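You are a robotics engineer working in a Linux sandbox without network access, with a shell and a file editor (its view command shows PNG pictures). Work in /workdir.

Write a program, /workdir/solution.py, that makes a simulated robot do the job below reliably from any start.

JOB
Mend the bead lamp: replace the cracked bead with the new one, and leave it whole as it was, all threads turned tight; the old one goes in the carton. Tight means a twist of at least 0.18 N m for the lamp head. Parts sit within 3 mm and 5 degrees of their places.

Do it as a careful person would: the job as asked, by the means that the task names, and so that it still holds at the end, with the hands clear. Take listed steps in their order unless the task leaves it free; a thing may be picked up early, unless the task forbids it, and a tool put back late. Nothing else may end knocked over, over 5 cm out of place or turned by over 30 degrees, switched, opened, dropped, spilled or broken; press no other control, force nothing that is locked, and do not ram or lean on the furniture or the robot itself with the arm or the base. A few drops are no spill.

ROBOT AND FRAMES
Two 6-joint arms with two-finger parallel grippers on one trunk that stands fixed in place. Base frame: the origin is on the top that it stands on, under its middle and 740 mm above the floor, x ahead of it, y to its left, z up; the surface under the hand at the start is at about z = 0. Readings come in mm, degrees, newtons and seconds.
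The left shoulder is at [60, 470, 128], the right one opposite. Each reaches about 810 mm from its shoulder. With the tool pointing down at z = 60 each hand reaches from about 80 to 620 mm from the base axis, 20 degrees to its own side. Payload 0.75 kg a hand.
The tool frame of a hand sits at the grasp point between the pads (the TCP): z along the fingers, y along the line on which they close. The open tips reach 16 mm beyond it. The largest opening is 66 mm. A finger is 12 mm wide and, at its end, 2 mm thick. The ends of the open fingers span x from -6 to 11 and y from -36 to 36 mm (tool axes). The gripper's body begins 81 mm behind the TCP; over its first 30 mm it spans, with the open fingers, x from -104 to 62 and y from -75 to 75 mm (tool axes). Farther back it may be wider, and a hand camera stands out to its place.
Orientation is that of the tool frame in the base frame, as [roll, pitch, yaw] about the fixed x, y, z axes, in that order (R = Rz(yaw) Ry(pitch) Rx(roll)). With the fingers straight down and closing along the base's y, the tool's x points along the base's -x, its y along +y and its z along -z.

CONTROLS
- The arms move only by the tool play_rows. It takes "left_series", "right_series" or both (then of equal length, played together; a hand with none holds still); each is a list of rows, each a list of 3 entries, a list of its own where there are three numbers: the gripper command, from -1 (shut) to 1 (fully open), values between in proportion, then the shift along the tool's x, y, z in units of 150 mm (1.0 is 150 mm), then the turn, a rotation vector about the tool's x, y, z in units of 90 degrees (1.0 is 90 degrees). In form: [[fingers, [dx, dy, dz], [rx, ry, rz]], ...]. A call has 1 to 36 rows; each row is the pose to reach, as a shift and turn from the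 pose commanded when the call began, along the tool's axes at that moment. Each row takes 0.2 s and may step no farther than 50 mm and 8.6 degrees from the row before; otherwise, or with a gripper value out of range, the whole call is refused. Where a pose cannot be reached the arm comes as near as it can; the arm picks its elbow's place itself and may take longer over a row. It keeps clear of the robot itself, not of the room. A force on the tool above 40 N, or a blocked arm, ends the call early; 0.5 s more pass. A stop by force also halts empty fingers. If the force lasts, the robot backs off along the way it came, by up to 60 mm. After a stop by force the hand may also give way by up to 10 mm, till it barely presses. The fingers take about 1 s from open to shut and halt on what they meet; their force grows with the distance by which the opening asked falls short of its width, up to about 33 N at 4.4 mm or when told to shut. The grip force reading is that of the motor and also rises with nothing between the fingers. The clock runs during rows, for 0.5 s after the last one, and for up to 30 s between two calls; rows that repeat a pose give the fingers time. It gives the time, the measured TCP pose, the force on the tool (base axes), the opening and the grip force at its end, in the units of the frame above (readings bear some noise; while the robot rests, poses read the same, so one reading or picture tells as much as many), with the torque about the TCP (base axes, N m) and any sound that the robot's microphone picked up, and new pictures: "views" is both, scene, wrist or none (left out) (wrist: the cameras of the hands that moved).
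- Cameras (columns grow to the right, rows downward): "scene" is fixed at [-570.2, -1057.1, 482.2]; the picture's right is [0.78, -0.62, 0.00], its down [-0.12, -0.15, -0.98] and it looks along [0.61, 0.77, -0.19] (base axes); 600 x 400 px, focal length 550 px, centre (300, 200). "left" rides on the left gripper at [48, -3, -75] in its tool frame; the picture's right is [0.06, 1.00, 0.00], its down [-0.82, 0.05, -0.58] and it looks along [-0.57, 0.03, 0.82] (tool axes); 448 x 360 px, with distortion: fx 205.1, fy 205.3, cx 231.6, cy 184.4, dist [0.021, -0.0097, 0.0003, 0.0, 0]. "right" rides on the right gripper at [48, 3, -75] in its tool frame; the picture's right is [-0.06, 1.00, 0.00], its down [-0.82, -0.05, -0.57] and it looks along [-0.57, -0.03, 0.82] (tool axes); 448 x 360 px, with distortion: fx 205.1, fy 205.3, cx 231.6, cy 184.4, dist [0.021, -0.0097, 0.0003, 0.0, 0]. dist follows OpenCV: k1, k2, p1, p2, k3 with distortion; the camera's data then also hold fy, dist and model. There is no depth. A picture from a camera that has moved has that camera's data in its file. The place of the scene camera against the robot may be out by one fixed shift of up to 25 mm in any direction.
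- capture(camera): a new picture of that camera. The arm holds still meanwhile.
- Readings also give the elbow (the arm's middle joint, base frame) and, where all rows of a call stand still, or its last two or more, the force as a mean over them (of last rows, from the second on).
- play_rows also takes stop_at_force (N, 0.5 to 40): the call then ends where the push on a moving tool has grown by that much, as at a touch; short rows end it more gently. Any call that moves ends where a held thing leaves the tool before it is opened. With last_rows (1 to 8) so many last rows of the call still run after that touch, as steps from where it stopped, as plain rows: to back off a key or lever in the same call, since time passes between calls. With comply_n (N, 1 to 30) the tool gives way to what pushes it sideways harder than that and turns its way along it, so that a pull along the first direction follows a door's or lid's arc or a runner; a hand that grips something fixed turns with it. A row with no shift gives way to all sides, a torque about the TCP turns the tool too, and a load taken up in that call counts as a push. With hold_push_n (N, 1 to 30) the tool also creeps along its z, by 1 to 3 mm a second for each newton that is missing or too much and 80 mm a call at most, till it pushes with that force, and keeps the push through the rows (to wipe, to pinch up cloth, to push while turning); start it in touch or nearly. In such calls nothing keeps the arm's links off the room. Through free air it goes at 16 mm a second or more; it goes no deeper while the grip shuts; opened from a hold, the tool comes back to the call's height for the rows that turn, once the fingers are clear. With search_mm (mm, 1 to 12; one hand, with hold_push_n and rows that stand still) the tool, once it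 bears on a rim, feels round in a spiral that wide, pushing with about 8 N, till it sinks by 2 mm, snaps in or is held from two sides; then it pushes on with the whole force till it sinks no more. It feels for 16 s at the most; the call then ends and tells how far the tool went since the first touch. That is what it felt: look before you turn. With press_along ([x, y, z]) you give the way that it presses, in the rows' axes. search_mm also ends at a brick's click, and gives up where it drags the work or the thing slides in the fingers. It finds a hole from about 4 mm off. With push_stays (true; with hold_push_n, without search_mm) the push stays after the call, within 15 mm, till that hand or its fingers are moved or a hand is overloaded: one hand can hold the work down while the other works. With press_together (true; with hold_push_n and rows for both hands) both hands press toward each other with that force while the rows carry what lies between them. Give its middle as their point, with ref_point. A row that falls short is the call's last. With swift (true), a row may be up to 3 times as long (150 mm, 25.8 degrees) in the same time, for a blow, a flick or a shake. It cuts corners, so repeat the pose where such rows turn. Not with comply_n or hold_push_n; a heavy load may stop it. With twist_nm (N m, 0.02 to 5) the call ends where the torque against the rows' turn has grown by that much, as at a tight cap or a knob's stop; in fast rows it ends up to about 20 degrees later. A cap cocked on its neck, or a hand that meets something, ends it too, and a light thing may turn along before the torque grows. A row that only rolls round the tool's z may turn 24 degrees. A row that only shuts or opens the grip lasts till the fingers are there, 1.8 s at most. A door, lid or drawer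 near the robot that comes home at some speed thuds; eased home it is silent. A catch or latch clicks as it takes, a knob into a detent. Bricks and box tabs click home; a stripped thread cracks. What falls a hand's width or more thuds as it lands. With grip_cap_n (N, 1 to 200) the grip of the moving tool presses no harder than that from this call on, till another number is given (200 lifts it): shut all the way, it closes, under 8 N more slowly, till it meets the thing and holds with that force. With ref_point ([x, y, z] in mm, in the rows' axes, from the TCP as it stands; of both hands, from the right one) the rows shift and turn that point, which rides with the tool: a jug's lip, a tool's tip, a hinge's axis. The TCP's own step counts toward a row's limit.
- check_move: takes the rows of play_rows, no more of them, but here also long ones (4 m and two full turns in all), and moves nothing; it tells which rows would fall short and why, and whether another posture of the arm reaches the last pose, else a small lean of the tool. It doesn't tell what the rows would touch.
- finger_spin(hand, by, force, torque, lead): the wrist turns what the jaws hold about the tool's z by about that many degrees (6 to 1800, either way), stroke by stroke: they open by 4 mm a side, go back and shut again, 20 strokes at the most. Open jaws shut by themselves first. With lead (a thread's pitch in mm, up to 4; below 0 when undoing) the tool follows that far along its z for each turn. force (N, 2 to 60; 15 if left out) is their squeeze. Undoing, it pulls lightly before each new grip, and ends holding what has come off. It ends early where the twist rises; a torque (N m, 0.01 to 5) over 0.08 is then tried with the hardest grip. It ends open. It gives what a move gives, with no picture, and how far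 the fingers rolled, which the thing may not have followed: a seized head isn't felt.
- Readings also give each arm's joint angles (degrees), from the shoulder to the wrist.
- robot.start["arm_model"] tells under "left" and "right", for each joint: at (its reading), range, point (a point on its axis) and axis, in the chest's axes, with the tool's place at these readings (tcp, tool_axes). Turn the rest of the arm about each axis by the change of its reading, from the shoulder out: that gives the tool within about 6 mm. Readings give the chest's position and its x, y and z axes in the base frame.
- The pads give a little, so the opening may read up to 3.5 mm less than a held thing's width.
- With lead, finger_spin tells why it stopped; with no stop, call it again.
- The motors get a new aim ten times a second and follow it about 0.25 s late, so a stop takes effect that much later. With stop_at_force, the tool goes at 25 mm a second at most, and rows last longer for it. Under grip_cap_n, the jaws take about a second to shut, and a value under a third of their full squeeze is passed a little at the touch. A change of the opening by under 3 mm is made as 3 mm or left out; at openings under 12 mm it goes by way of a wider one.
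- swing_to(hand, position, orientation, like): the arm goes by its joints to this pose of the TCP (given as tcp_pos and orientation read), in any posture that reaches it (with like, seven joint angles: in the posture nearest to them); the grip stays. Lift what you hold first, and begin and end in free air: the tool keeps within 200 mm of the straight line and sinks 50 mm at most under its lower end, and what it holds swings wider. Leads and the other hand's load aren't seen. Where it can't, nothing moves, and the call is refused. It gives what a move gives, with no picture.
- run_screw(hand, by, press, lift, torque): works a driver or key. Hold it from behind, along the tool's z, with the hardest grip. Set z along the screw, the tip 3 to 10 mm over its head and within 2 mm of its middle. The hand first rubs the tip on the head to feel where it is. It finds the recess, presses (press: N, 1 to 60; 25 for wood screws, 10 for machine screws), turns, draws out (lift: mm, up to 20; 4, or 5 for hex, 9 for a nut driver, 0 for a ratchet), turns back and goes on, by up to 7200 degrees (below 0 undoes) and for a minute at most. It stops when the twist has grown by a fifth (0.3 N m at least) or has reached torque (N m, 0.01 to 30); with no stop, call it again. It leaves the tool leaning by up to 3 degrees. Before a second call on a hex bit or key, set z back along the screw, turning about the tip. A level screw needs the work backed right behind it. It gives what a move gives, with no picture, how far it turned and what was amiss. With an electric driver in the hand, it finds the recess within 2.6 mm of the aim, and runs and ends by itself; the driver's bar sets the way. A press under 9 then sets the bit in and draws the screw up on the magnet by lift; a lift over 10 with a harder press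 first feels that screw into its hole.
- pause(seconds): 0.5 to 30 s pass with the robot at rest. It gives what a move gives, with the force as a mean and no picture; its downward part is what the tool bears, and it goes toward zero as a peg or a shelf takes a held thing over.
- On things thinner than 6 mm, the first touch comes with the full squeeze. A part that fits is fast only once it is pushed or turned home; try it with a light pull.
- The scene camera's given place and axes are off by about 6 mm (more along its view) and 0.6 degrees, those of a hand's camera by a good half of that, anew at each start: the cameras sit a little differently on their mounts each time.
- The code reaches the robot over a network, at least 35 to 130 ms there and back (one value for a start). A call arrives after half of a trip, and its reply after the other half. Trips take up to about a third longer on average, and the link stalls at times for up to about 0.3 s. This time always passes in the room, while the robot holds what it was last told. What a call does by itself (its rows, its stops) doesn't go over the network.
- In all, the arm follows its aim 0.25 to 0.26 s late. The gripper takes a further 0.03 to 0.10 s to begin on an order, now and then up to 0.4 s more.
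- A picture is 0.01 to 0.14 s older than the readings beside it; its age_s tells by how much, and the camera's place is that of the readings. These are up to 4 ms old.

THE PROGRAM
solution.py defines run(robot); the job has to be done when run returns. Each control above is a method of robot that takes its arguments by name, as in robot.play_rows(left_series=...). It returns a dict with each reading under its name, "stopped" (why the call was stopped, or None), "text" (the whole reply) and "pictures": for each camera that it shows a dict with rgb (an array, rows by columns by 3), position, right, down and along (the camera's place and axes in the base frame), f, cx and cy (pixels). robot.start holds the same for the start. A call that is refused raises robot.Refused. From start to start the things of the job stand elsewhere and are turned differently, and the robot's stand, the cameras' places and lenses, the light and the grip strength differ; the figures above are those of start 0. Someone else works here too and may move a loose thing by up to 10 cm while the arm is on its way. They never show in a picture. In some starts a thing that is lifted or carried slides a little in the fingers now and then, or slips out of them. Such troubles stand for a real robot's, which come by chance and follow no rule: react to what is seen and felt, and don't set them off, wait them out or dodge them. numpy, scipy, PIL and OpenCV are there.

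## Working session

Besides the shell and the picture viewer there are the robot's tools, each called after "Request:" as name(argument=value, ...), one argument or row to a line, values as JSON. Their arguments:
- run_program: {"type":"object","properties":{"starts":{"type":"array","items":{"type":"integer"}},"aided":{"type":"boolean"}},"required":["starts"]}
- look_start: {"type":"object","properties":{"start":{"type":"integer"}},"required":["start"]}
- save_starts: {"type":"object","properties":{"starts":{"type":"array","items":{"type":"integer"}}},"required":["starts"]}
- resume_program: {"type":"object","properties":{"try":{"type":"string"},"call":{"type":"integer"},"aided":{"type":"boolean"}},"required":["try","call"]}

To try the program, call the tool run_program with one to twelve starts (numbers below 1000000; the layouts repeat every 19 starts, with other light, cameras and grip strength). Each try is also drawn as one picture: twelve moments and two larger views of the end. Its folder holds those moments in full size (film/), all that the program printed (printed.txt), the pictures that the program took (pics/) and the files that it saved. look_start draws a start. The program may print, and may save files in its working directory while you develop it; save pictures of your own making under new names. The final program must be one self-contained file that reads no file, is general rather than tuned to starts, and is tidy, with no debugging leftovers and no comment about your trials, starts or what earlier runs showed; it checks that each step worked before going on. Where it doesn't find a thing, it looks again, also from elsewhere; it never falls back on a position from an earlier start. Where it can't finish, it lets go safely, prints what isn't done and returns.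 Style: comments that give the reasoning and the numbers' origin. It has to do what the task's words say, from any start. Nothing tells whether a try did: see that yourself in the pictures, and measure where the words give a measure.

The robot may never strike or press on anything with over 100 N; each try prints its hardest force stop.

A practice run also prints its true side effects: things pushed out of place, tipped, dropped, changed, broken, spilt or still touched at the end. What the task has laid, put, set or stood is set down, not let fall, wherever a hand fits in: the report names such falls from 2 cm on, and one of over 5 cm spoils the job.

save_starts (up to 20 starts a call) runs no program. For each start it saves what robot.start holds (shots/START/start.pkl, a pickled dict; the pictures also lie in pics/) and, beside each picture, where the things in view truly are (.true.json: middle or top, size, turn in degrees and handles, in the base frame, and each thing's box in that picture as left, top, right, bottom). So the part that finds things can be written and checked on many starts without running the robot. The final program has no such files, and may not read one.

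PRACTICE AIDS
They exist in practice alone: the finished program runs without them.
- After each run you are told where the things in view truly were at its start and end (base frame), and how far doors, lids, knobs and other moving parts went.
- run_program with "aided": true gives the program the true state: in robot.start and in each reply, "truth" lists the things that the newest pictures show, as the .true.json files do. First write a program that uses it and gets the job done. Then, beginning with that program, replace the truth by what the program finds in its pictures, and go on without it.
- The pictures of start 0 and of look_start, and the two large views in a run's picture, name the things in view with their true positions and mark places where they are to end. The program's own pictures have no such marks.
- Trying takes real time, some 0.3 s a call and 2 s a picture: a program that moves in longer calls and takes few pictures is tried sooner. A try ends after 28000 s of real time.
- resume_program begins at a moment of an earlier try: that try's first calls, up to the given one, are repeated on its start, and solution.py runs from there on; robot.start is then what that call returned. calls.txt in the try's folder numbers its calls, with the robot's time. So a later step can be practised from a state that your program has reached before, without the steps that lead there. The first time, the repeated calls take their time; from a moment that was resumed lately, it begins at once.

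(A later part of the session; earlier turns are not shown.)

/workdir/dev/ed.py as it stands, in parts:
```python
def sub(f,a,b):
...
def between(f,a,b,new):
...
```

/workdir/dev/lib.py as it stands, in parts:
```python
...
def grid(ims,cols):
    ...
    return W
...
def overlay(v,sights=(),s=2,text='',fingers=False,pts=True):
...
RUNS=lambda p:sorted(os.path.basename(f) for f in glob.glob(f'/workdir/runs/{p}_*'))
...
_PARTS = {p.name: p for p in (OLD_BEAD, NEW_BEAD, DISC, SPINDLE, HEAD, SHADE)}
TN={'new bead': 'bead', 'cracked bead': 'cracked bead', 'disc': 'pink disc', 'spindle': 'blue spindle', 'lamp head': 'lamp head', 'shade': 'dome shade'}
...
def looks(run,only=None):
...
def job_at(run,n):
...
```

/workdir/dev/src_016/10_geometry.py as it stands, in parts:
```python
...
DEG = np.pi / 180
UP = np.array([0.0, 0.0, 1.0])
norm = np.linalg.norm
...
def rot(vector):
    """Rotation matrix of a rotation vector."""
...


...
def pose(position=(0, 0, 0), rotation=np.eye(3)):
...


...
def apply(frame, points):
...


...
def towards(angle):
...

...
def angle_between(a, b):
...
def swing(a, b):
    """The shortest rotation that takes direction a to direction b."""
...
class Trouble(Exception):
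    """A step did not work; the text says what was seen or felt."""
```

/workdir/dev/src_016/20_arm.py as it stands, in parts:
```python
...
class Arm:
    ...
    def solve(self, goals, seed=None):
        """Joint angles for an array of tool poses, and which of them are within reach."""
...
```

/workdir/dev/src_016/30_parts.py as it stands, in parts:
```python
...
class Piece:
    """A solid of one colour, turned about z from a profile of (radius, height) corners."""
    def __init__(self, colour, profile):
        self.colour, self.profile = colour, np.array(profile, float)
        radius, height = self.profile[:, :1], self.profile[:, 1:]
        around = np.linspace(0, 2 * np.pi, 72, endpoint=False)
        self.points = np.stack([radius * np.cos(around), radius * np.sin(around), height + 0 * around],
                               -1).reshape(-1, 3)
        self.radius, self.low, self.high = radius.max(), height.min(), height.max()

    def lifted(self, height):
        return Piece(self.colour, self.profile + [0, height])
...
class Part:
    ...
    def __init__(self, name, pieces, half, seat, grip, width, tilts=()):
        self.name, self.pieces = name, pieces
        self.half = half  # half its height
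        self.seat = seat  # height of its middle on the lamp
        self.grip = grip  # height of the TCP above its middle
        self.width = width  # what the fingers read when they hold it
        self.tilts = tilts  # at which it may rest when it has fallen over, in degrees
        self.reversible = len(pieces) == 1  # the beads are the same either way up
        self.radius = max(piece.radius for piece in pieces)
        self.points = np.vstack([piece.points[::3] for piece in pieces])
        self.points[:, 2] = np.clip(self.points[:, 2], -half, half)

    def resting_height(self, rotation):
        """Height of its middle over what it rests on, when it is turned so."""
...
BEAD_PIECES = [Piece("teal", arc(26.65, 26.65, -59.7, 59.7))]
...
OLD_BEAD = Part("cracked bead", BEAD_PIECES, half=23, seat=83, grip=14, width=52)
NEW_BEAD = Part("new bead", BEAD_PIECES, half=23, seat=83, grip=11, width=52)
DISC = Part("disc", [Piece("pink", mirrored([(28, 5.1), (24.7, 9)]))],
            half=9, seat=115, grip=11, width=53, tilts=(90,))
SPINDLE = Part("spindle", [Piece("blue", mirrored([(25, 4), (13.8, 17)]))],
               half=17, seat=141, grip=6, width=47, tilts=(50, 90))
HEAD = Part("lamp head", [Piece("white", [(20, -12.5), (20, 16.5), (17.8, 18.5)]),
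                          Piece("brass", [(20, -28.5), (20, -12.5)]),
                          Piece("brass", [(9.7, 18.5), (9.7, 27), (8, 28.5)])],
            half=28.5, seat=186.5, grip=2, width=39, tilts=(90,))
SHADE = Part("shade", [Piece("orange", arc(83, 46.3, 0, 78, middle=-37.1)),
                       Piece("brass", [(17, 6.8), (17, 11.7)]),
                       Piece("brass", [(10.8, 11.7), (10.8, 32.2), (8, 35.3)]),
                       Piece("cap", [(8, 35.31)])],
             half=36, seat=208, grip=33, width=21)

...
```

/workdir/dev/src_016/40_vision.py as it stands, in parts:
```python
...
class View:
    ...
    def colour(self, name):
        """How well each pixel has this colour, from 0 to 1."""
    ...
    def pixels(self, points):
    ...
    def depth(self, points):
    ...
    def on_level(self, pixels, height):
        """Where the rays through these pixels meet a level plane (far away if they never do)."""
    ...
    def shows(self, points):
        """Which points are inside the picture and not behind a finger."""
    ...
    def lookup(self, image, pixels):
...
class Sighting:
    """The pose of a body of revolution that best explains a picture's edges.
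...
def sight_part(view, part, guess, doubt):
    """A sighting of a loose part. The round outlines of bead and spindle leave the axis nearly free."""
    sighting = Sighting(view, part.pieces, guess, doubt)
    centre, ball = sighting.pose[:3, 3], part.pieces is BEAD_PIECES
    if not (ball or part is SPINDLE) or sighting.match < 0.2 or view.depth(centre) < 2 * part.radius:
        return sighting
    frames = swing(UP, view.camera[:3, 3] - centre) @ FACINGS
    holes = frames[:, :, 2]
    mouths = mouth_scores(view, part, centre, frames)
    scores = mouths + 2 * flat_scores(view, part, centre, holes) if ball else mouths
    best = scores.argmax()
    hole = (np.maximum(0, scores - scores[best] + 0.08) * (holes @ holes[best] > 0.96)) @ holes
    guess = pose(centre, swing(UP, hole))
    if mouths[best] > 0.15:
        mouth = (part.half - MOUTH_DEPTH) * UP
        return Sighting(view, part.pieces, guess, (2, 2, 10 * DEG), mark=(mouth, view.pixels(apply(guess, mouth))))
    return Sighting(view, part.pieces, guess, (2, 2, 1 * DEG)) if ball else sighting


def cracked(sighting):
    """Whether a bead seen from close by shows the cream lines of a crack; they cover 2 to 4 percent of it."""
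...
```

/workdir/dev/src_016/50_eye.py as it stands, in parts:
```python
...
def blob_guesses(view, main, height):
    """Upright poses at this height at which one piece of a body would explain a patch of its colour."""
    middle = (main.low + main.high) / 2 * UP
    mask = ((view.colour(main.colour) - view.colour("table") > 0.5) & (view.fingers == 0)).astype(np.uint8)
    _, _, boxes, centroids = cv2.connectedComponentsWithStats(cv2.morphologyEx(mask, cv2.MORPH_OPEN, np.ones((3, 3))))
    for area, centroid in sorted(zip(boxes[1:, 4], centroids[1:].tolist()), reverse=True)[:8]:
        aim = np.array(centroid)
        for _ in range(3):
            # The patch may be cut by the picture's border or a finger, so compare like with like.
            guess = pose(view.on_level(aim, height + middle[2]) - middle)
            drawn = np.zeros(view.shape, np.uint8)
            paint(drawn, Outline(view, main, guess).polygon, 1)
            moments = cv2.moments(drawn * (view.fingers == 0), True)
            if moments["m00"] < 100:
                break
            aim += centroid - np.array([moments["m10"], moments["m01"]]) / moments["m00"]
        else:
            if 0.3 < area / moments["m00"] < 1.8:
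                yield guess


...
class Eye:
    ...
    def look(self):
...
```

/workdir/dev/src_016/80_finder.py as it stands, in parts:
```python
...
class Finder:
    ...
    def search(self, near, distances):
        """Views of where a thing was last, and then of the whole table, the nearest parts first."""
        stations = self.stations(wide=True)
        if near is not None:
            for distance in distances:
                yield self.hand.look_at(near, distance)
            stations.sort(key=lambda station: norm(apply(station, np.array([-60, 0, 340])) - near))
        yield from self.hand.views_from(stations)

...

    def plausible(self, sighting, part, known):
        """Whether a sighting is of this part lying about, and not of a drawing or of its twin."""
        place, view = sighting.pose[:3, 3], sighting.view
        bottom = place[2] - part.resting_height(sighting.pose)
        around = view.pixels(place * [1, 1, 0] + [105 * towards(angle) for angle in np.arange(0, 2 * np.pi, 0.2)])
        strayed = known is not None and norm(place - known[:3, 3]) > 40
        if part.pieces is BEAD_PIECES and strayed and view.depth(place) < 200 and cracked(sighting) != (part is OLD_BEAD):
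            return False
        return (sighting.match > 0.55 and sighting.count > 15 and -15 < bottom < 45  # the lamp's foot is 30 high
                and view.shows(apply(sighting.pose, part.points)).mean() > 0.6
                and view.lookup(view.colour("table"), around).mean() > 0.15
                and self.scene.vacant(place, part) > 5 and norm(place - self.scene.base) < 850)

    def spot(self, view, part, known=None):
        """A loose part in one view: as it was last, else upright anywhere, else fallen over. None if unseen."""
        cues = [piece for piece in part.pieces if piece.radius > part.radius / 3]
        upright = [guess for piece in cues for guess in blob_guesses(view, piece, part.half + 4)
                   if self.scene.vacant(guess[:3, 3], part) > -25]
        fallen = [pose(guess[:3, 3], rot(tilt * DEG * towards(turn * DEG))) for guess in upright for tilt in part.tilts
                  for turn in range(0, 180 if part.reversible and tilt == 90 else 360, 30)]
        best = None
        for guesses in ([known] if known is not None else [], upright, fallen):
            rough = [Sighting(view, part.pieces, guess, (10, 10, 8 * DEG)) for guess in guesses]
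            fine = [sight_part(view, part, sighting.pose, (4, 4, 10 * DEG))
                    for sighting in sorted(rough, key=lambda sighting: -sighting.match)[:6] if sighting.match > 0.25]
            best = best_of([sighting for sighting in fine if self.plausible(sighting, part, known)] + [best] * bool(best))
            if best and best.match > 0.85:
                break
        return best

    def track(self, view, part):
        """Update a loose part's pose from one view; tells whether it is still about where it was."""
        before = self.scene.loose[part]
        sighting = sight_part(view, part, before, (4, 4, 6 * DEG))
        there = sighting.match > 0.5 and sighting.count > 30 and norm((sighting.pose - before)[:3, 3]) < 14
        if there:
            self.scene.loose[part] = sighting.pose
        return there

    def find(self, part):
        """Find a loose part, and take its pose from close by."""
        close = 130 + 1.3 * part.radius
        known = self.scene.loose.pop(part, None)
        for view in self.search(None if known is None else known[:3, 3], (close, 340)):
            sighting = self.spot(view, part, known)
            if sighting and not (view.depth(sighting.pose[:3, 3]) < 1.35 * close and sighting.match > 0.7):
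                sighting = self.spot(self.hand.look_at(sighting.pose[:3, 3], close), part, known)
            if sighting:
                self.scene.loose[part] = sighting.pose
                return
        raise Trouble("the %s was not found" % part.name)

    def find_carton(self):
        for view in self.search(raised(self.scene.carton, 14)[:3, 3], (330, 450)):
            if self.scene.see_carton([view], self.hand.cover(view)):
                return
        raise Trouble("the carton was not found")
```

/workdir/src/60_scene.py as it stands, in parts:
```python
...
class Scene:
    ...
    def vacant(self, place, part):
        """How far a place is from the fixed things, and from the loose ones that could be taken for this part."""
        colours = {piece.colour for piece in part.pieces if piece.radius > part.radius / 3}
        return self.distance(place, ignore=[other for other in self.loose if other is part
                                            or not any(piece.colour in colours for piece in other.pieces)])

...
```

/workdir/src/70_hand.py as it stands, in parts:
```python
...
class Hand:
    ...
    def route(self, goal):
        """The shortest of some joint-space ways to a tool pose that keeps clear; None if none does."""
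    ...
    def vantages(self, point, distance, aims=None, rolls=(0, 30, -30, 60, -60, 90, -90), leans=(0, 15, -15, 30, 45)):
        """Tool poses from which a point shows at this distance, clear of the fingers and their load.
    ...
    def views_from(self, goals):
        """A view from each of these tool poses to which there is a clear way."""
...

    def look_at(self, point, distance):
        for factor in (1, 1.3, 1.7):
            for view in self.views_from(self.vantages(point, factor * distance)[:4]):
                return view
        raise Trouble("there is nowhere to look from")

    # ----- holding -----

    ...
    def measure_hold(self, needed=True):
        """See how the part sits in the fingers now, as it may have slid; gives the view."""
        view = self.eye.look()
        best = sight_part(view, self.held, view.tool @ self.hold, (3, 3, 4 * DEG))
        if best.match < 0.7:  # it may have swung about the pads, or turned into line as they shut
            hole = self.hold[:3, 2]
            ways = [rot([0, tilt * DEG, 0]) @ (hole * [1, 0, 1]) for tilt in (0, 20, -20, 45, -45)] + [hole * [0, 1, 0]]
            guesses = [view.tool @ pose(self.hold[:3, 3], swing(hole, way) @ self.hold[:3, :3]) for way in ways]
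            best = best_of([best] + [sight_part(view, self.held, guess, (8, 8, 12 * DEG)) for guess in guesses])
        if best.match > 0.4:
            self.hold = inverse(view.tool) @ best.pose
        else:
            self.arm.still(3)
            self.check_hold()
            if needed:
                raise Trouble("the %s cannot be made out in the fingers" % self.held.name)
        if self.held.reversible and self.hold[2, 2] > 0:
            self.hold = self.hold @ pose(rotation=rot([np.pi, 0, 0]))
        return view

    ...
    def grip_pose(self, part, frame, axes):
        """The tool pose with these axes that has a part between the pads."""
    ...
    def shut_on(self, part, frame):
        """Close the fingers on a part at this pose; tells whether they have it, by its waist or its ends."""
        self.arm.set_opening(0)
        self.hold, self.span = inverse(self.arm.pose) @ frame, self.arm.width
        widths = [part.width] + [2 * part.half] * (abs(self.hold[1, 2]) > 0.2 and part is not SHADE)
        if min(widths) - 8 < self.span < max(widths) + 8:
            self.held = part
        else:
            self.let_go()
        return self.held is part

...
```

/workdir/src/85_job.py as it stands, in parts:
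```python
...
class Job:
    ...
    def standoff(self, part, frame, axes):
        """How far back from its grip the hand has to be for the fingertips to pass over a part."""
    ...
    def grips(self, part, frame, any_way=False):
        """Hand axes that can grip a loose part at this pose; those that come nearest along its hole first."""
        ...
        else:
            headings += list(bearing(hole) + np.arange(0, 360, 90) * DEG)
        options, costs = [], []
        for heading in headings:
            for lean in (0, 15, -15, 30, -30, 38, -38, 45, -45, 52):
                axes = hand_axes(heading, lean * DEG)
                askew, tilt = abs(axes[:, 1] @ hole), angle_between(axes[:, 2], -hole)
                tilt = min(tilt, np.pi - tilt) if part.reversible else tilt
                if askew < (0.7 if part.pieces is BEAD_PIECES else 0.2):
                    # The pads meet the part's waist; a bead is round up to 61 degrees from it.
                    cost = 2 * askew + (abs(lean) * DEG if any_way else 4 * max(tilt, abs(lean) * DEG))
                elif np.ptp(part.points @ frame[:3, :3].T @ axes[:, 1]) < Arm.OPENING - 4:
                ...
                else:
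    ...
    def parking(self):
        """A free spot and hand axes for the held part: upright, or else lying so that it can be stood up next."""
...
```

```bash
cd /workdir && cat > /tmp/e.py <<'E'
exec(open('/workdir/dev/ed.py').read())
sub('30_parts.py','''Piece("white", [(20, -12.5), (20, 16.5), (17.8, 18.5)]),
                          Piece("brass", [(20, -28.5), (20, -12.5)]),
                          Piece("brass", [(9.7, 18.5), (9.7, 27), (8, 28.5)])],''','''Piece("white", [(20, -12.5), (20, 15.5), (17.8, 17.5)]),
                          Piece("brass", [(18, -28.5), (20, -26.5), (20, -12.5)]),
                          Piece("brass", [(9.7, 17.5), (9.7, 27), (8, 28.5)])],''')
sub('70_hand.py','''    def look_at(self, point, distance):
        for factor in (1, 1.3, 1.7):
            for view in self.views_from(self.vantages(point, factor * distance)[:4]):
                return view
        raise Trouble("there is nowhere to look from")
''','''    def look_at(self, point, distance):
        """A list of one view of a point from about this distance; empty if there is nowhere to look from."""
        for factor in (1, 1.3, 1.7):
            for view in self.views_from(self.vantages(point, factor * distance)[:4]):
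                return [view]
        return []
''')
sub('80_finder.py','yield self.hand.look_at(near, distance)','yield from self.hand.look_at(near, distance)')
between('80_finder.py','    def plausible(','    def track(self, view, part)','''    def plausible(self, sighting, part, known):
        """Whether a sighting is of this part lying about, and not of a drawing or of its twin."""
        place, view = sighting.pose[:3, 3], sighting.view
        bottom = place[2] - part.resting_height(sighting.pose)
        around = view.pixels(place * [1, 1, 0] + [105 * towards(angle) for angle in np.arange(0, 2 * np.pi, 0.2)])
        strayed = known is not None and norm(place - known[:3, 3]) > 40
        if part.round and strayed and view.depth(place) < 200 and cracked(sighting) != (part is OLD_BEAD):
            return False
        return (sighting.count > 15 and -15 < bottom < 45  # the lamp's foot is 30 high
                and view.shows(apply(sighting.pose, part.points)).mean() > 0.6
                and view.lookup(view.colour("table"), around).mean() > 0.15
                and self.scene.vacant(place, part) > 5 and norm(place - self.scene.base) < 850)

    def guesses(self, view, part, known):
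        """Lists of poses in which a part may be seen: as it was last, upright, or fallen over."""
        if known is not None:
            yield [known]
        upright = [guess for piece in part.cues for guess in blob_guesses(view, piece, part.half + 4)
                   if self.scene.vacant(guess[:3, 3], part) > -25]
        yield from ([guess] for guess in upright)
        for guess in upright:
            turns = [rot(tilt * DEG * towards(turn * DEG)) for tilt in part.tilts
                     for turn in range(0, 180 if part.reversible and tilt == 90 else 360, 30)]
            yield [pose(view.on_level(view.pixels(guess[:3, 3]), part.resting_height(turn)), turn) for turn in turns]

    def spot(self, view, part, known=None, least=0.55):
        """The sighting of a loose part in one view, with a match of at least so much; None if there is none."""
        best = None
        for guesses in self.guesses(view, part, known):
            rough = [Sighting(view, part.pieces, guess, (10, 10, 8 * DEG)) for guess in guesses]
            for sighting in sorted(rough, key=lambda sighting: -sighting.match)[:4]:
                if sighting.match > 0.25:
                    sighting = sight_part(view, part, sighting.pose, (4, 4, 10 * DEG))
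                    if sighting.match > (best.match if best else least) and self.plausible(sighting, part, known):
                        best = sighting
            if best and best.match > 0.85:
                break
        return best

''')
between('80_finder.py','    def find(self, part):','    def find_carton','''    def find(self, part):
        """Find a loose part, and take its pose from close by. Even a faint sighting is worth that look."""
        close = 130 + 1.3 * part.radius
        known = self.scene.loose.pop(part, None)
        for view in self.search(None if known is None else known[:3, 3], (close, 340)):
            sighting = self.spot(view, part, known, least=0.45)
            if sighting and not (view.depth(sighting.pose[:3, 3]) < 1.35 * close and sighting.match > 0.7):
                views = self.hand.look_at(sighting.pose[:3, 3], close)
                sighting = views and self.spot(views[0], part, known)
            if sighting:
                self.scene.loose[part] = sighting.pose
                return
        raise Trouble("the %s was not found" % part.name)

''')
sub('30_parts.py','''        self.radius = max(piece.radius for piece in pieces)
''','''        self.round = pieces is BEAD_PIECES
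        self.radius = max(piece.radius for piece in pieces)
        self.cues = [piece for piece in pieces if piece.radius > self.radius / 3]  # big enough to be found by
''')
sub('60_scene.py','''colours = {piece.colour for piece in part.pieces if piece.radius > part.radius / 3}''','''colours = {piece.colour for piece in part.cues}''')
sub('40_vision.py','''    centre, ball = sighting.pose[:3, 3], part.pieces is BEAD_PIECES
    if not (ball or part is SPINDLE)''','''    centre = sighting.pose[:3, 3]
    if not (part.round or part is SPINDLE)''')
sub('40_vision.py','holes) if ball else mouths','holes) if part.round else mouths')
sub('40_vision.py','(2, 2, 1 * DEG)) if ball else sighting','(2, 2, 1 * DEG)) if part.round else sighting')
sub('85_job.py','0.7 if part.pieces is BEAD_PIECES else 0.2','0.7 if part.round else 0.2')
E
python3 /tmp/e.py; grep -n "look_at\|BEAD_PIECES" src/*.py
cat > /tmp/a.py <<'E'
exec(open('/workdir/dev/lib.py').read())
import re
from multiprocessing import Pool
def do(run):
    out=[]
    tr=open(f'/workdir/runs/{run}/trace.txt').read()
    ms=list(re.finditer(r'\[(\d+) \d+\]\s+spot \. (new bead|cracked bead|disc|spindle|lamp head|shade) (\[[^\]]*\] )?-> (None|S\((\S+))',tr))
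    calls={}
    for m in ms:
        if m.group(3): calls[int(m.group(1))]=(m.group(2),np.array(eval(m.group(3))),m.group(5))
    for n,job,v,T in looks(run,only=list(calls)):
        name,known,old=calls[n]; part=_PARTS[name]; t=T.get(TN[name])
        job.scene.loose.pop(part,None)
        t0=time.process_time(); s=job.finder.spot(v,part,pose(known),0.45); dt=time.process_time()-t0
        err=None if not(s and t) else norm(s.pose[:3,3]-t['centre'])
        tilt=None if not s else angle_between(s.pose[:3,2],UP)/DEG
        out.append((run,n,name,old and float(old),s and round(float(s.match),2),t is not None,err and round(err),tilt and round(tilt),t and t.get('tilt'),s and round(v.depth(s.pose[:3,3])),round(dt,1)))
    return out
cv2.setNumThreads(1)
with Pool(8) as p: R=sum(p.map(do,RUNS('018')+RUNS('017')+RUNS('016')),[])
pickle.dump(R,open('/tmp/R.pkl','wb'))
print(len(R),'time max',max(r[-1] for r in R),'mean',np.mean([r[-1] for r in R]))
for r in R:
    odd=(r[4] is None)==r[5] or (r[6] or 0)>40 or (r[4] and r[4]<0.7)
    if r[4] and r[8] is not None:
        a,b=r[7],r[8]
        if r[2] not in('lamp head','shade'): a,b=min(a,180-a),min(b,180-b)
        odd=odd or abs(a-b)>15
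    if odd: print(*r)
E
nproc; OMP_NUM_THREADS=1 OPENBLAS_NUM_THREADS=1 python3 /tmp/a.py
```

```text
src/30_parts.py:41:        self.round = pieces is BEAD_PIECES
src/30_parts.py:55:BEAD_PIECES = [Piece("teal", arc(26.65, 26.65, -59.7, 59.7))]
src/30_parts.py:59:OLD_BEAD = Part("cracked bead", BEAD_PIECES, half=23, seat=83, grip=14, width=52)
src/30_parts.py:60:NEW_BEAD = Part("new bead", BEAD_PIECES, half=23, seat=83, grip=11, width=52)
src/70_hand.py:201:    def look_at(self, point, distance):
src/80_finder.py:24:                yield from self.hand.look_at(near, distance)
src/80_finder.py:193:                views = self.hand.look_at(sighting.pose[:3, 3], close)
2
425 time max 2.4 mean 0.1567058823529412
018_start80 115 spindle None None True None None 0 None 0.0
018_start80 118 spindle None None True None None 0 None 0.3
018_start80 120 spindle None None True None None 0 None 0.3
018_start80 122 spindle None None True None None 0 None 0.3
018_start80 124 spindle None None True None None 0 None 0.1
018_start80 126 spindle None None True None None 0 None 0.0
018_start80 130 spindle None None True None None 0 None 0.0
018_start80 132 spindle None None True None None 0 None 0.0
018_start80 134 spindle None None True None None 0 None 0.0
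018_start80 136 spindle None None True None None 0 None 0.0
018_start80 138 spindle None None True None None 0 None 0.0
018_start80 140 spindle None None True None None 0 None 0.0
018_start80 142 spindle None None True None None 0 None 0.0
018_start80 145 spindle None None True None None 0 None 0.0
018_start80 148 spindle 0.61 0.59 True 554 87 0 622 0.3
018_start80 150 spindle None None True None None 0 None 0.3
018_start80 152 spindle None None True None None 0 None 0.2
018_start80 154 spindle None None True None None 0 None 0.3
018_start80 156 spindle None None True None None 0 None 0.0
018_start80 158 spindle None None True None None 0 None 0.0
018_start80 162 spindle None None True None None 0 None 0.0
018_start80 164 spindle None None True None None 0 None 0.0
018_start80 166 spindle None None True None None 0 None 0.0
018_start80 168 spindle None None True None None 0 None 0.0
018_start80 170 spindle None None True None None 0 None 0.0
018_start80 172 spindle None None True None None 0 None 0.0
018_start80 174 spindle None None True None None 0 None 0.0
018_start80 177 spindle None None True None None 0 None 0.0
018_start80 180 spindle None 0.56 True 563 49 0 629 0.3
018_start80 182 spindle None None True None None 0 None 0.2
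018_start80 184 spindle None None True None None 0 None 0.3
018_start80 186 spindle None None True None None 0 None 0.0
018_start80 188 spindle None None True None None 0 None 0.0
018_start80 192 spindle None None True None None 0 None 0.0
018_start80 194 spindle None None True None None 0 None 0.0
018_start80 196 spindle None None True None None 0 None 0.0
018_start80 198 spindle None None True None None 0 None 0.0
018_start80 200 spindle None None True None None 0 None 0.0
018_start80 202 spindle None None True None None 0 None 0.0
018_start80 204 spindle None None True None None 0 None 0.0
018_start80 207 spindle None None True None None 0 None 0.0
018_start80 210 spindle None 0.5 True 563 49 0 629 0.4
018_start80 212 spindle None None True None None 0 None 0.3
018_start80 214 spindle None None True None None 0 None 0.3
018_start80 216 spindle None None True None None 0 None 0.0
018_start80 218 spindle None None True None None 0 None 0.0
018_start80 222 spindle None None True None None 0 None 0.0
018_start80 224 spindle None None True None None 0 None 0.0
018_start80 226 spindle None None True None None 0 None 0.0
018_start80 228 spindle None None True None None 0 None 0.0
018_start80 230 spindle None None True None None 0 None 0.0
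018_start80 232 spindle None None True None None 0 None 0.0
018_start80 234 spindle None None True None None 0 None 0.0
018_start82 36 shade None None True None None 19 None 0.1
018_start82 38 shade None 0.52 True 28 9 19 313 0.1
018_start82 42 shade None None True None None 19 None 0.1
018_start82 44 shade 0.6 0.6 True 22 13 19 298 0.1
018_start82 46 shade None None True None None 19 None 0.1
018_start82 198 cracked bead None None True None None 83 None 0.0
018_start82 204 cracked bead 0.72 0.67 True 24 101 83 156 0.2
018_start83 110 spindle None None True None None 0 None 0.0
018_start84 93 lamp head None 0.45 False None 91 None 414 1.5
018_start84 260 new bead None None True None None 83 None 0.0
018_start85 247 spindle None None True None None 128 None 0.2
018_start85 257 spindle 0.78 0.68 True 7 54 128 156 0.4
018_start86 220 disc None None True None None 0 None 0.0
018_start86 222 disc None None True None None 0 None 0.0
018_start86 224 disc None None True None None 0 None 0.0
018_start87 291 lamp head 0.86 None True None None 90 None 0.9
018_start87 294 lamp head 0.84 None True None None 90 None 1.0
018_start87 297 lamp head 0.87 None True None None 90 None 0.8
018_start87 300 lamp head 0.81 None True None None 90 None 0.9
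018_start88 181 new bead None 0.99 True 22 122 83 86 0.2
018_start88 186 new bead None 0.71 True 23 64 83 444 0.1
018_start88 192 new bead None 0.89 True 24 67 83 417 0.1
018_start88 194 new bead None None True None None 83 None 0.1
018_start88 196 new bead None None True None None 83 None 0.0
018_start88 198 new bead None None True None None 83 None 0.0
018_start88 200 new bead None None True None None 83 None 0.0
018_start88 202 new bead None None True None None 83 None 0.0
018_start88 204 new bead None None True None None 83 None 0.0
018_start88 206 new bead None None True None None 83 None 0.0
018_start88 212 new bead None 0.99 True 22 127 83 85 0.2
018_start88 217 new bead None 0.74 True 23 66 83 446 0.2
018_start88 223 new bead None 0.9 True 24 62 83 414 0.1
018_start88 225 new bead None None True None None 83 None 0.1
018_start88 227 new bead None None True None None 83 None 0.0
018_start88 229 new bead None None True None None 83 None 0.0
018_start88 231 new bead None None True None None 83 None 0.0
018_start88 233 new bead None None True None None 83 None 0.0
018_start88 235 new bead None None True None None 83 None 0.0
018_start88 237 new bead None None True None None 83 None 0.0
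018_start88 243 new bead None 1.0 True 22 126 83 85 0.1
018_start88 254 new bead None 0.76 True 24 59 83 415 0.1
018_start88 256 new bead None None True None None 83 None 0.1
018_start88 258 new bead None None True None None 83 None 0.0
018_start88 260 new bead None None True None None 83 None 0.0
018_start88 262 new bead None None True None None 83 None 0.0
018_start88 264 new bead None None True None None 83 None 0.0
018_start88 266 new bead None None True None None 83 None 0.0
018_start88 268 new bead None None True None None 83 None 0.0
018_start88 274 new bead None 0.98 True 22 125 83 85 0.1
018_start88 283 new bead None None True None None 83 None 0.1
018_start88 287 new bead None None True None None 83 None 0.1
018_start88 289 new bead None None True None None 83 None 0.0
018_start88 291 new bead None None True None None 83 None 0.0
018_start88 293 new bead None None True None None 83 None 0.0
018_start88 295 new bead None None True None None 83 None 0.0
018_start88 297 new bead None None True None None 83 None 0.0
018_start88 299 new bead None None True None None 83 None 0.0
016_start40 204 new bead 0.97 0.99 False None 1 None 158 0.1
016_start62 201 disc None None True None None 0 None 0.2
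016_start63 96 lamp head None None True None None 90 None 1.9
016_start64 195 disc None None True None None 0 None 0.1
```

```bash
cd /workdir && cat > /tmp/a.py <<'E'
exec(open('/workdir/dev/lib.py').read())
ims=[]
for run,part,ns in (('018_start87',HEAD,[291,300]),('018_start82',SHADE,[36,38,42,46]),('018_start88',NEW_BEAD,[181,186]),('016_start63',HEAD,[96]),('016_start62',DISC,[201]),('016_start64',DISC,[195]),('018_start85',SPINDLE,[257])):
  for n,job,v,T in looks(run,only=ns):
    t=T.get(TN[part.name]); job.scene.loose.pop(part,None)
    s=job.finder.spot(v,part,None,0.45); print(run,n,t['centre'],t.get('tilt'),'->',s and (round(s.match,2),s.count,s.pose[:3,3],s.pose[:3,2]),'vacant',job.scene.vacant(np.array(t['centre']),part), 'off',job.arm.offsets/DEG)
    im=overlay(v,[s] if s else [],s=1,text=run+' '+str(n)); ims.append(im)
cv2.imwrite('/tmp/a.png',grid(ims,4))
E
python3 /tmp/a.py
```

```text
018_start87 291 [386.0, 418.0, 20.0] 90 -> None vacant 28.68195352693503 off [-0.    0.33 -0.79 -3.25 -0.43  1.49]
018_start87 300 [386.0, 418.0, 20.0] 90 -> None vacant 28.68195352693503 off [-0.    0.33 -0.79 -3.25 -0.43  1.49]
018_start82 36 [277.0, 556.0, 60.0] 19 -> None vacant 133.42022191746798 off [-0.   -0.04 -0.2   5.24 -0.34  2.16]
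018_start82 38 [277.0, 556.0, 60.0] 19 -> (np.float64(0.52), np.int64(141), array([283.21, 538.33,  38.89]), array([0.08, 0.13, 0.99])) vacant 133.42022191746798 off [-0.   -0.04 -0.2   5.24 -0.34  2.16]
018_start82 42 [277.0, 556.0, 60.0] 19 -> None vacant 133.42022191746798 off [-0.   -0.04 -0.2   5.24 -0.34  2.16]
018_start82 46 [277.0, 556.0, 60.0] 19 -> None vacant 133.42022191746798 off [-0.   -0.04 -0.2   5.24 -0.34  2.16]
018_start88 181 [272.0, 204.0, 26.0] 83 -> (np.float64(0.99), np.int64(86), array([255.88, 189.32,  26.9 ]), array([ 0.64,  0.56, -0.53])) vacant 45.8080880801181 off [-0.    0.04 -0.48  7.24  1.76 -1.43]
018_start88 186 [272.0, 204.0, 26.0] 83 -> (np.float64(0.71), np.int64(21), array([255.09, 189.04,  23.42]), array([0.9 , 0.04, 0.43])) vacant 45.8080880801181 off [-0.    0.04 -0.48  7.24  1.76 -1.43]
016_start63 96 [93.0, 276.0, 20.0] 90 -> None vacant 96.86853481447972 off [-0.   -0.07 -0.17  5.28 -0.28  2.06]
016_start62 201 [171.0, 821.0, 9.0] 0 -> None vacant 200.99835634328522 off [-0.    0.36 -0.47 -1.46 -0.37 -0.28]
016_start64 195 [289.0, 634.0, 9.0] 0 -> None vacant 47.30076159328984 off [-0.    0.43 -0.64 -0.13  0.02  4.13]
018_start85 257 [141.0, 172.0, 22.0] 128 -> (np.float64(0.68), np.int64(66), array([138.57, 165.24,  22.75]), array([ 0.69, -0.42,  0.59])) vacant 25.214523705144643 off [-0.    0.23 -0.5   3.21 -0.65 -0.  ]
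```

View /tmp/a.png

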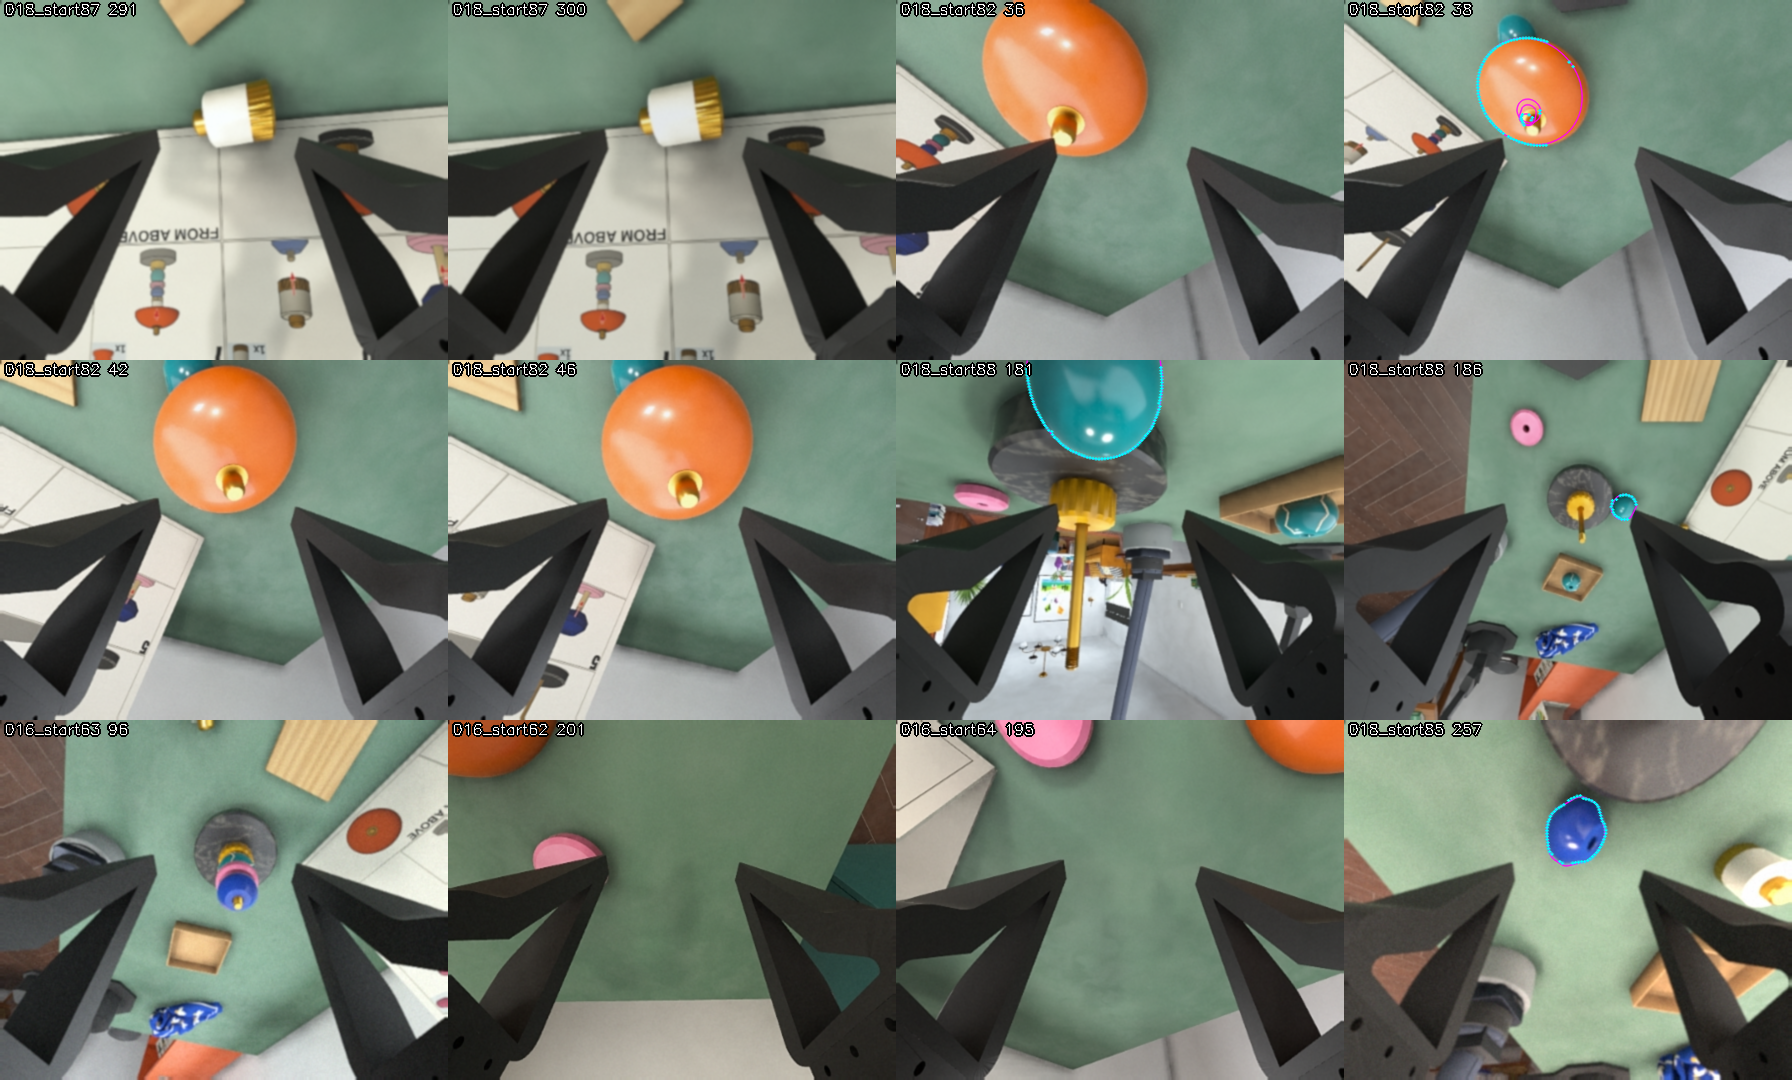

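```bash
cd /workdir && cat > /tmp/e.py <<'E'
exec(open('/workdir/dev/ed.py').read())
between('80_finder.py','    def guesses(','    def spot(self','''    def guesses(self, view, part, known):
        """Lists of poses in which a part may be seen: as it was last, upright, or fallen over."""
        if known is not None:
            yield [known]
        patches = [(piece.middle, guess) for piece in part.cues for guess in blob_guesses(view, piece, part.half + 4)
                   if self.scene.vacant(guess[:3, 3], part) > -25]
        yield from ([guess] for _, guess in patches)
        turns = [rot(tilt * DEG * towards(turn * DEG)) for tilt in part.tilts
                 for turn in range(0, 180 if part.reversible and tilt == 90 else 360, 30)]
        for middle, guess in patches:
            pixel = view.pixels(apply(guess, middle))
            yield [pose(view.on_level(pixel, part.resting_height(turn) + turn[2] @ middle) - turn @ middle, turn)
                   for turn in turns]

''')
sub('30_parts.py','''height.min(), height.max()
''','''height.min(), height.max()
        self.middle = (self.low + self.high) / 2 * UP
''')
sub('50_eye.py','''    middle = (main.low + main.high) / 2 * UP
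''','')
sub('50_eye.py','view.on_level(aim, height + middle[2]) - middle','view.on_level(aim, height + main.middle[2]) - main.middle')
sub('30_parts.py','half=36, seat=208, grip=33, width=21)','half=36, seat=208, grip=33, width=21, tilts=(20,))')
E
python3 /tmp/e.py; python3 /tmp/a.py
```

```text
018_start87 291 [386.0, 418.0, 20.0] 90 -> (np.float64(0.81), np.int64(113), array([392.39, 425.43,  22.15]), array([ 0.13, -0.99,  0.02])) vacant 28.68195352693503 off [-0.    0.33 -0.79 -3.25 -0.43  1.49]
018_start87 300 [386.0, 418.0, 20.0] 90 -> (np.float64(0.8), np.int64(117), array([392.3 , 425.41,  22.28]), array([ 0.13, -0.99,  0.01])) vacant 28.68195352693503 off [-0.    0.33 -0.79 -3.25 -0.43  1.49]
018_start82 36 [277.0, 556.0, 60.0] 19 -> (np.float64(0.94), np.int64(161), array([280.83, 547.89,  61.21]), array([0.21, 0.23, 0.95])) vacant 133.42022191746798 off [-0.   -0.04 -0.2   5.24 -0.34  2.16]
018_start82 38 [277.0, 556.0, 60.0] 19 -> (np.float64(0.99), np.int64(148), array([279.35, 548.05,  59.87]), array([0.21, 0.23, 0.95])) vacant 133.42022191746798 off [-0.   -0.04 -0.2   5.24 -0.34  2.16]
018_start82 42 [277.0, 556.0, 60.0] 19 -> (np.float64(0.98), np.int64(195), array([280.78, 548.35,  61.46]), array([0.21, 0.23, 0.95])) vacant 133.42022191746798 off [-0.   -0.04 -0.2   5.24 -0.34  2.16]
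018_start82 46 [277.0, 556.0, 60.0] 19 -> (np.float64(0.96), np.int64(201), array([281.35, 548.53,  61.95]), array([0.21, 0.23, 0.95])) vacant 133.42022191746798 off [-0.   -0.04 -0.2   5.24 -0.34  2.16]
018_start88 181 [272.0, 204.0, 26.0] 83 -> (np.float64(0.99), np.int64(86), array([255.88, 189.32,  26.9 ]), array([ 0.64,  0.56, -0.53])) vacant 45.8080880801181 off [-0.    0.04 -0.48  7.24  1.76 -1.43]
018_start88 186 [272.0, 204.0, 26.0] 83 -> (np.float64(0.71), np.int64(21), array([255.09, 189.04,  23.42]), array([0.9 , 0.04, 0.43])) vacant 45.8080880801181 off [-0.    0.04 -0.48  7.24  1.76 -1.43]
016_start63 96 [93.0, 276.0, 20.0] 90 -> None vacant 96.86853481447972 off [-0.   -0.07 -0.17  5.28 -0.28  2.06]
016_start62 201 [171.0, 821.0, 9.0] 0 -> None vacant 200.99835634328522 off [-0.    0.36 -0.47 -1.46 -0.37 -0.28]
016_start64 195 [289.0, 634.0, 9.0] 0 -> None vacant 47.30076159328984 off [-0.    0.43 -0.64 -0.13  0.02  4.13]
018_start85 257 [141.0, 172.0, 22.0] 128 -> (np.float64(0.68), np.int64(66), array([138.57, 165.24,  22.75]), array([ 0.69, -0.42,  0.59])) vacant 25.214523705144643 off [-0.    0.23 -0.5   3.21 -0.65 -0.  ]
```

```bash
cd /workdir && for s in 77 80 82 84 85 87 88; do echo "== $s"; grep -n "!! \(pick_up\|park\|fetch\|find\) \|REFUSED\|TEST DROP" runs/018_start$s/trace.txt | head -8 | cut -c1-160; grep "== step" runs/018_start$s/trace.txt | tail -7 | cut -c1-100 | tr '\n' ';'; echo; done
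```

```text
== 77
121:[94 164]   TEST DROP lamp head row 31 of 35
125:[97 174]   !! park the lamp head slipped out of the fingers
147:[109 194]   TEST DROP spindle row 4 of 8
151:[112 199]   !! park the spindle slipped out of the fingers
170:[124 217]   TEST DROP disc row 0 of 5
317:[234 368]   !! park there is no free spot for the spindle
318:[234 368]   !! fetch there is no free spot for the spindle
323:[234 368]   !! park there is no free spot for the spindle
[140 240] == step ['cracked bead'] held disc;[149 252] == step ['cracked bead'] held None;[159 270] == step [] held cracked bead;[170 287] == step [] held None;[198 324] == step ['new bead'] held None;[223 352] == step ['new bead', 'disc'] held None;[234 368] == step ['new bead', 'disc'] held spindle;
== 80
59:[31 53]   TEST DROP shade row 9 of 27
63:[34 58]   !! park the shade slipped out of the fingers
125:[89 161]   TEST DROP lamp head row 8 of 11
129:[92 167]   !! park the lamp head slipped out of the fingers
151:[107 191]   TEST DROP spindle row 0 of 25
154:[110 195]   !! park the spindle slipped out of the fingers
185:[142 246]   !! find the spindle was not found
219:[174 304]   !! find the spindle was not found
[21 36] == step ['cracked bead', 'disc', 'spindle', 'lamp head', 'shade'] held None;[30 51] == step ['cracked bead', 'disc', 'spindle', 'lamp head'] held shade;[37 62] == step ['cracked bead', 'disc', 'spindle', 'lamp head'] held None;[50 88] == step ['cracked bead', 'disc', 'spindle', 'lamp head'] held None;[87 152] == step ['cracked bead', 'disc', 'spindle'] held lamp head;[95 170] == step ['cracked bead', 'disc', 'spindle'] held None;[107 191] == step ['cracked bead', 'disc'] held spindle;
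== 82
59:[30 51]   TEST DROP shade row 16 of 22
63:[33 58]   !! park the shade slipped out of the fingers
176:[135 215]   TEST DROP disc row 1 of 5
226:[170 275]   TEST DROP cracked bead row 7 of 12
262:[192 304]   TEST DROP cracked bead row 1 of 9
284:[204 318]   !! pick_up the hand has no clear way to where it has to go
285:[204 318]   !! fetch the hand has no clear way to where it has to go
296:[207 321]   !! pick_up the hand has no clear way to where it has to go
[170 275] == step [] held cracked bead;[178 287] == step [] held None;[180 290] == step [] held None;[202 317] == step [] held None;[205 319] == step [] held None;[208 322] == step [] held None;[211 324] == step [] held None;
== 84
55:[27 51]   TEST DROP shade row 18 of 28
58:[30 58]   !! park the shade slipped out of the fingers
117:[82 152]   TEST DROP lamp head row 7 of 33
121:[85 157]   !! park the lamp head slipped out of the fingers
151:[115 209]   !! find the lamp head was not found
275:[220 384]   !! pick_up the new bead slipped out of the fingers
276:[220 384]   !! fetch the new bead slipped out of the fingers
298:[234 402]   TEST DROP new bead row 1 of 36
[190 342] == step [] held None;[223 387] == step [] held None;[240 412] == step [] held None;[264 450] == step [] held None;[377 608] == step [] held None;[490 767] == step [] held None;[603 926] == step [] held None;
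== 85
280:[231 378]   !! pick_up the spindle slipped out of the fingers
281:[231 378]   !! fetch the spindle slipped out of the fingers
301:[243 393]   !! pick_up the spindle slipped out of the fingers
302:[243 393]   !! fetch the spindle slipped out of the fingers
320:[253 406]   !! pick_up the hand has no clear way to where it has to go
321:[253 406]   !! fetch the hand has no clear way to where it has to go
330:[255 407]   !! pick_up the hand has no clear way to where it has to go
331:[255 407]   !! fetch the hand has no clear way to where it has to go
[190 320] == step ['new bead'] held None;[221 364] == step ['new bead', 'disc'] held None;[234 382] == step ['new bead', 'disc'] held None;[251 404] == step ['new bead', 'disc'] held None;[254 407] == step ['new bead', 'disc'] held None;[256 409] == step ['new bead', 'disc'] held None;[258 411] == step ['new bead', 'disc'] held None;
== 87
138:[102 179]   TEST DROP spindle row 1 of 4
337:[268 405]   TEST DROP lamp head row 6 of 8
363:[283 430]   TEST DROP lamp head row 10 of 36
366:[286 436]   !! park the lamp head slipped out of the fingers
367:[286 436]   !! fetch the lamp head slipped out of the fingers
380:[291 444]   !! pick_up the hand has no clear way to where it has to go
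381:[291 444]   !! fetch the hand has no clear way to where it has to go
390:[294 446]   !! pick_up the hand has no clear way to where it has to go
[227 359] == step ['new bead', 'disc'] held None;[257 392] == step ['new bead', 'disc', 'spindle'] held None;[274 414] == step ['new bead', 'disc', 'spindle'] held None;[289 441] == step ['new bead', 'disc', 'spindle'] held None;[292 445] == step ['new bead', 'disc', 'spindle'] held None;[295 448] == step ['new bead', 'disc', 'spindle'] held None;[298 450] == step ['new bead', 'disc', 'spindle'] held None;
== 88
121:[96 164]   TEST DROP lamp head row 21 of 32
125:[99 172]   !! park the lamp head slipped out of the fingers
220:[173 285]   TEST DROP new bead row 8 of 13
255:[206 340]   !! find the new bead was not found
287:[237 395]   !! find the new bead was not found
319:[268 450]   !! find the new bead was not found
351:[299 505]   !! find the new bead was not found
[102 176] == step ['cracked bead', 'disc', 'spindle'] held None;[111 191] == step ['cracked bead', 'disc'] held spindle;[121 206] == step ['cracked bead', 'disc'] held None;[131 223] == step ['cracked bead'] held disc;[141 236] == step ['cracked bead'] held None;[151 255] == step [] held cracked bead;[163 272] == step [] held None;
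```

```bash
cd /workdir && cat > /tmp/a.py <<'E'
exec(open('/workdir/dev/lib.py').read())
def desc(axes,frame): 
    return 'lean %.0f askew %.2f along %.0f'%(angle_between(axes[:,2],-UP)/DEG,abs(axes[:,1]@frame[:3,2]),angle_between(axes[:,2],-frame[:3,2])/DEG)
for run,n,part,anyw in (('018_start82',205,OLD_BEAD,True),('018_start84',264,NEW_BEAD,False),('018_start85',254,SPINDLE,False),('018_start87',292,HEAD,False)):
    job=job_at(run,n); f=job.scene.loose[part]; t0=time.time()
    G=job.grips(part,f,anyw); print(run,f[:3,3],f[:3,2],len(G),'%.1fs'%(time.time()-t0),'r',norm(f[:3,3]-job.scene.base))
    for a in G[:5]:
        goal=job.hand.grip_pose(part,f,a); print('   ',desc(a,f),'route',job.hand.route(goal@pose(-job.standoff(part,f,a)*UP)) is not None, job.arm.solve([goal])[0][0]/DEG)
job=job_at('018_start77',234); job.hand.span=47; t0=time.time(); print(job.hand.hold_tilt/DEG)
spot,axes=job.parking(); print(spot,angle_between(axes[:,2],-UP)/DEG,(axes@job.hand.hold[:3,2]),time.time()-t0)
for a,b in ((UP,np.zeros(3)),): print(swing(a,b))
E
python3 /tmp/a.py
```

```text
018_start82 [537.27 -88.1   26.62] [-0.11  0.98 -0.18] 4 0.2s r 734.8285695087826
    lean 52 askew 0.88 along 77 route True [ 57.54  65.58  31.72 -42.37  46.12  58.03]
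    lean 45 askew 0.74 along 71 route True [ 53.22  62.17  34.77 -20.08  41.44  28.8 ]
    lean 45 askew 0.74 along 71 route True [  53.31   61.16   37.32  -20.86   39.96 -150.2 ]
    lean 52 askew 0.74 along 67 route True [ 53.79  57.51  47.8  -33.2   28.43  42.07]
018_start84 [ 92.87 612.36  26.3 ] [ 0.98 -0.17  0.12] 162 0.2s r 148.40878881628055
    lean 45 askew 0.00 along 38 route True [-32.83  -0.52 148.62 -30.43  71.05 -22.26]
    lean 38 askew 0.00 along 45 route True [-36.5   -6.69 150.41 -28.82  67.49 -27.62]
    lean 45 askew 0.45 along 45 route True [-46.57   5.31 140.24 -21.    76.46 -16.7 ]
    lean 45 askew 0.05 along 38 route True [-31.2   -1.36 149.75 -31.54  70.39 -22.84]
    lean 38 askew 0.05 along 45 route True [-35.09  -7.6  151.43 -29.87  66.89 -28.53]
018_start85 [139.39 167.02  25.13] [ 0.66 -0.46  0.59] 36 0.2s r 314.4361223361626
    lean 0 askew 0.80 along 54 route True [ 75.58   4.68 124.96  -0.04  50.37 -49.51]
    lean 0 askew 0.80 along 54 route True [ 75.56   4.7  124.93  -0.04  50.38 -44.76]
    lean 0 askew 0.79 along 54 route True [ 75.62   4.64 125.02  -0.05  50.35 -59.7 ]
    lean 15 askew 0.80 along 54 route True [ 81.62  11.79 116.61 -10.41  63.82 -33.13]
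    lean 15 askew 0.80 along 55 route True [ 82.18  11.33 117.29 -11.44  62.97 -36.69]
018_start87 [392.99 426.33  20.77] [ 0.15 -0.99 -0.02] 16 0.1s r 336.47895349173814
    lean 15 askew 1.00 along 91 route True [  10.4     2.34  132.07   -9.35   31.69 -153.51]
    lean 15 askew 1.00 along 91 route True [  10.19    2.29  132.14   -8.7    31.51 -155.47]
    lean 30 askew 1.00 along 91 route True [ 14.21  -1.26 142.52 -46.74  15.53  65.79]
    lean 30 askew 1.00 along 91 route True [ 13.72  -1.39 142.69 -45.41  14.73  63.03]
    lean 30 askew 1.00 along 91 route True [  14.21   -1.26  142.53  -47.08   15.49 -113.87]
56.57207344622057Traceback (most recent call last):
  File "/tmp/a.py", line 10, in <module>
    spot,axes=job.parking(); print(spot,angle_between(axes[:,2],-UP)/DEG,(axes@job.hand.hold[:3,2]),time.time()-t0)
              ~~~~~~~~~~~^^
  File "/workdir/src/85_job.py", line 156, in parking
    ways = [(spot, UP) for spot in spots] * (hand.hold_tilt < self.LEAN)
           ~~~~~~~~~~~~~~~~~~~~~~~~~~~~~~~^~~~~~~~~~~~~~~~~~~~~~~~~~~~~~
TypeError: can't multiply sequence by non-int of type 'numpy.bool'
```

```bash
cd /workdir && grep -n "\] \* (" src/*.py; cat > /tmp/e.py <<'E'
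exec(open('/workdir/dev/ed.py').read())
sub('85_job.py','ways = [(spot, UP) for spot in spots] * (hand.hold_tilt < self.LEAN)','ways = [(spot, UP) for spot in spots if hand.hold_tilt < self.LEAN]')
sub('70_hand.py','''        widths = [part.width] + [2 * part.half] * (abs(self.hold[1, 2]) > 0.2 and part is not SHADE)
''','''        by_ends = abs(self.hold[1, 2]) > 0.2 and part is not SHADE
        widths = (part.width, 2 * part.half if by_ends else part.width)
''')
sub('70_hand.py','''            ways = [rot([0, tilt * DEG, 0]) @ (hole * [1, 0, 1]) for tilt in (0, 20, -20, 45, -45)] + [hole * [0, 1, 0]]
            guesses = [view.tool @ pose(self.hold[:3, 3], swing(hole, way) @ self.hold[:3, :3]) for way in ways]
''','''            ways = [rot([0, tilt * DEG, 0]) @ (hole * [1, 0, 1]) for tilt in (0, 20, -20, 45, -45)]
            guesses = [view.tool @ pose(self.hold[:3, 3], swing(hole, way) @ self.hold[:3, :3])
                       for way in ways + [hole * [0, 1, 0]] if norm(way) > 0.3]
''')
E
python3 /tmp/e.py; python3 /tmp/a.py | tail -6
```

```text
src/70_hand.py:54:        forearm = elbow + np.linspace(0, 1, 8)[:, None] * (wrist - elbow)
src/70_hand.py:261:        widths = [part.width] + [2 * part.half] * (abs(self.hold[1, 2]) > 0.2 and part is not SHADE)
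src/85_job.py:156:        ways = [(spot, UP) for spot in spots] * (hand.hold_tilt < self.LEAN)
src/85_job.py:550:        things += ["the cracked bead is not in the carton"] * (not self.discarded)
src/85_job.py:551:        things += ["the lamp head is not tight"] * (HEAD in stack and self.head == "loose")
src/85_job.py:552:        return things or ["the last look at the lamp"] * (not self.checked)
    lean 30 askew 1.00 along 91 route True [  14.21   -1.26  142.53  -47.08   15.49 -113.87]
56.57207344622057
[292. 112.   0.] 34.76581119531707 [ 0.84  0.54 -0.  ] 0.3488326072692871
[[1. 0. 0.]
 [0. 1. 0.]
 [0. 0. 1.]]
```

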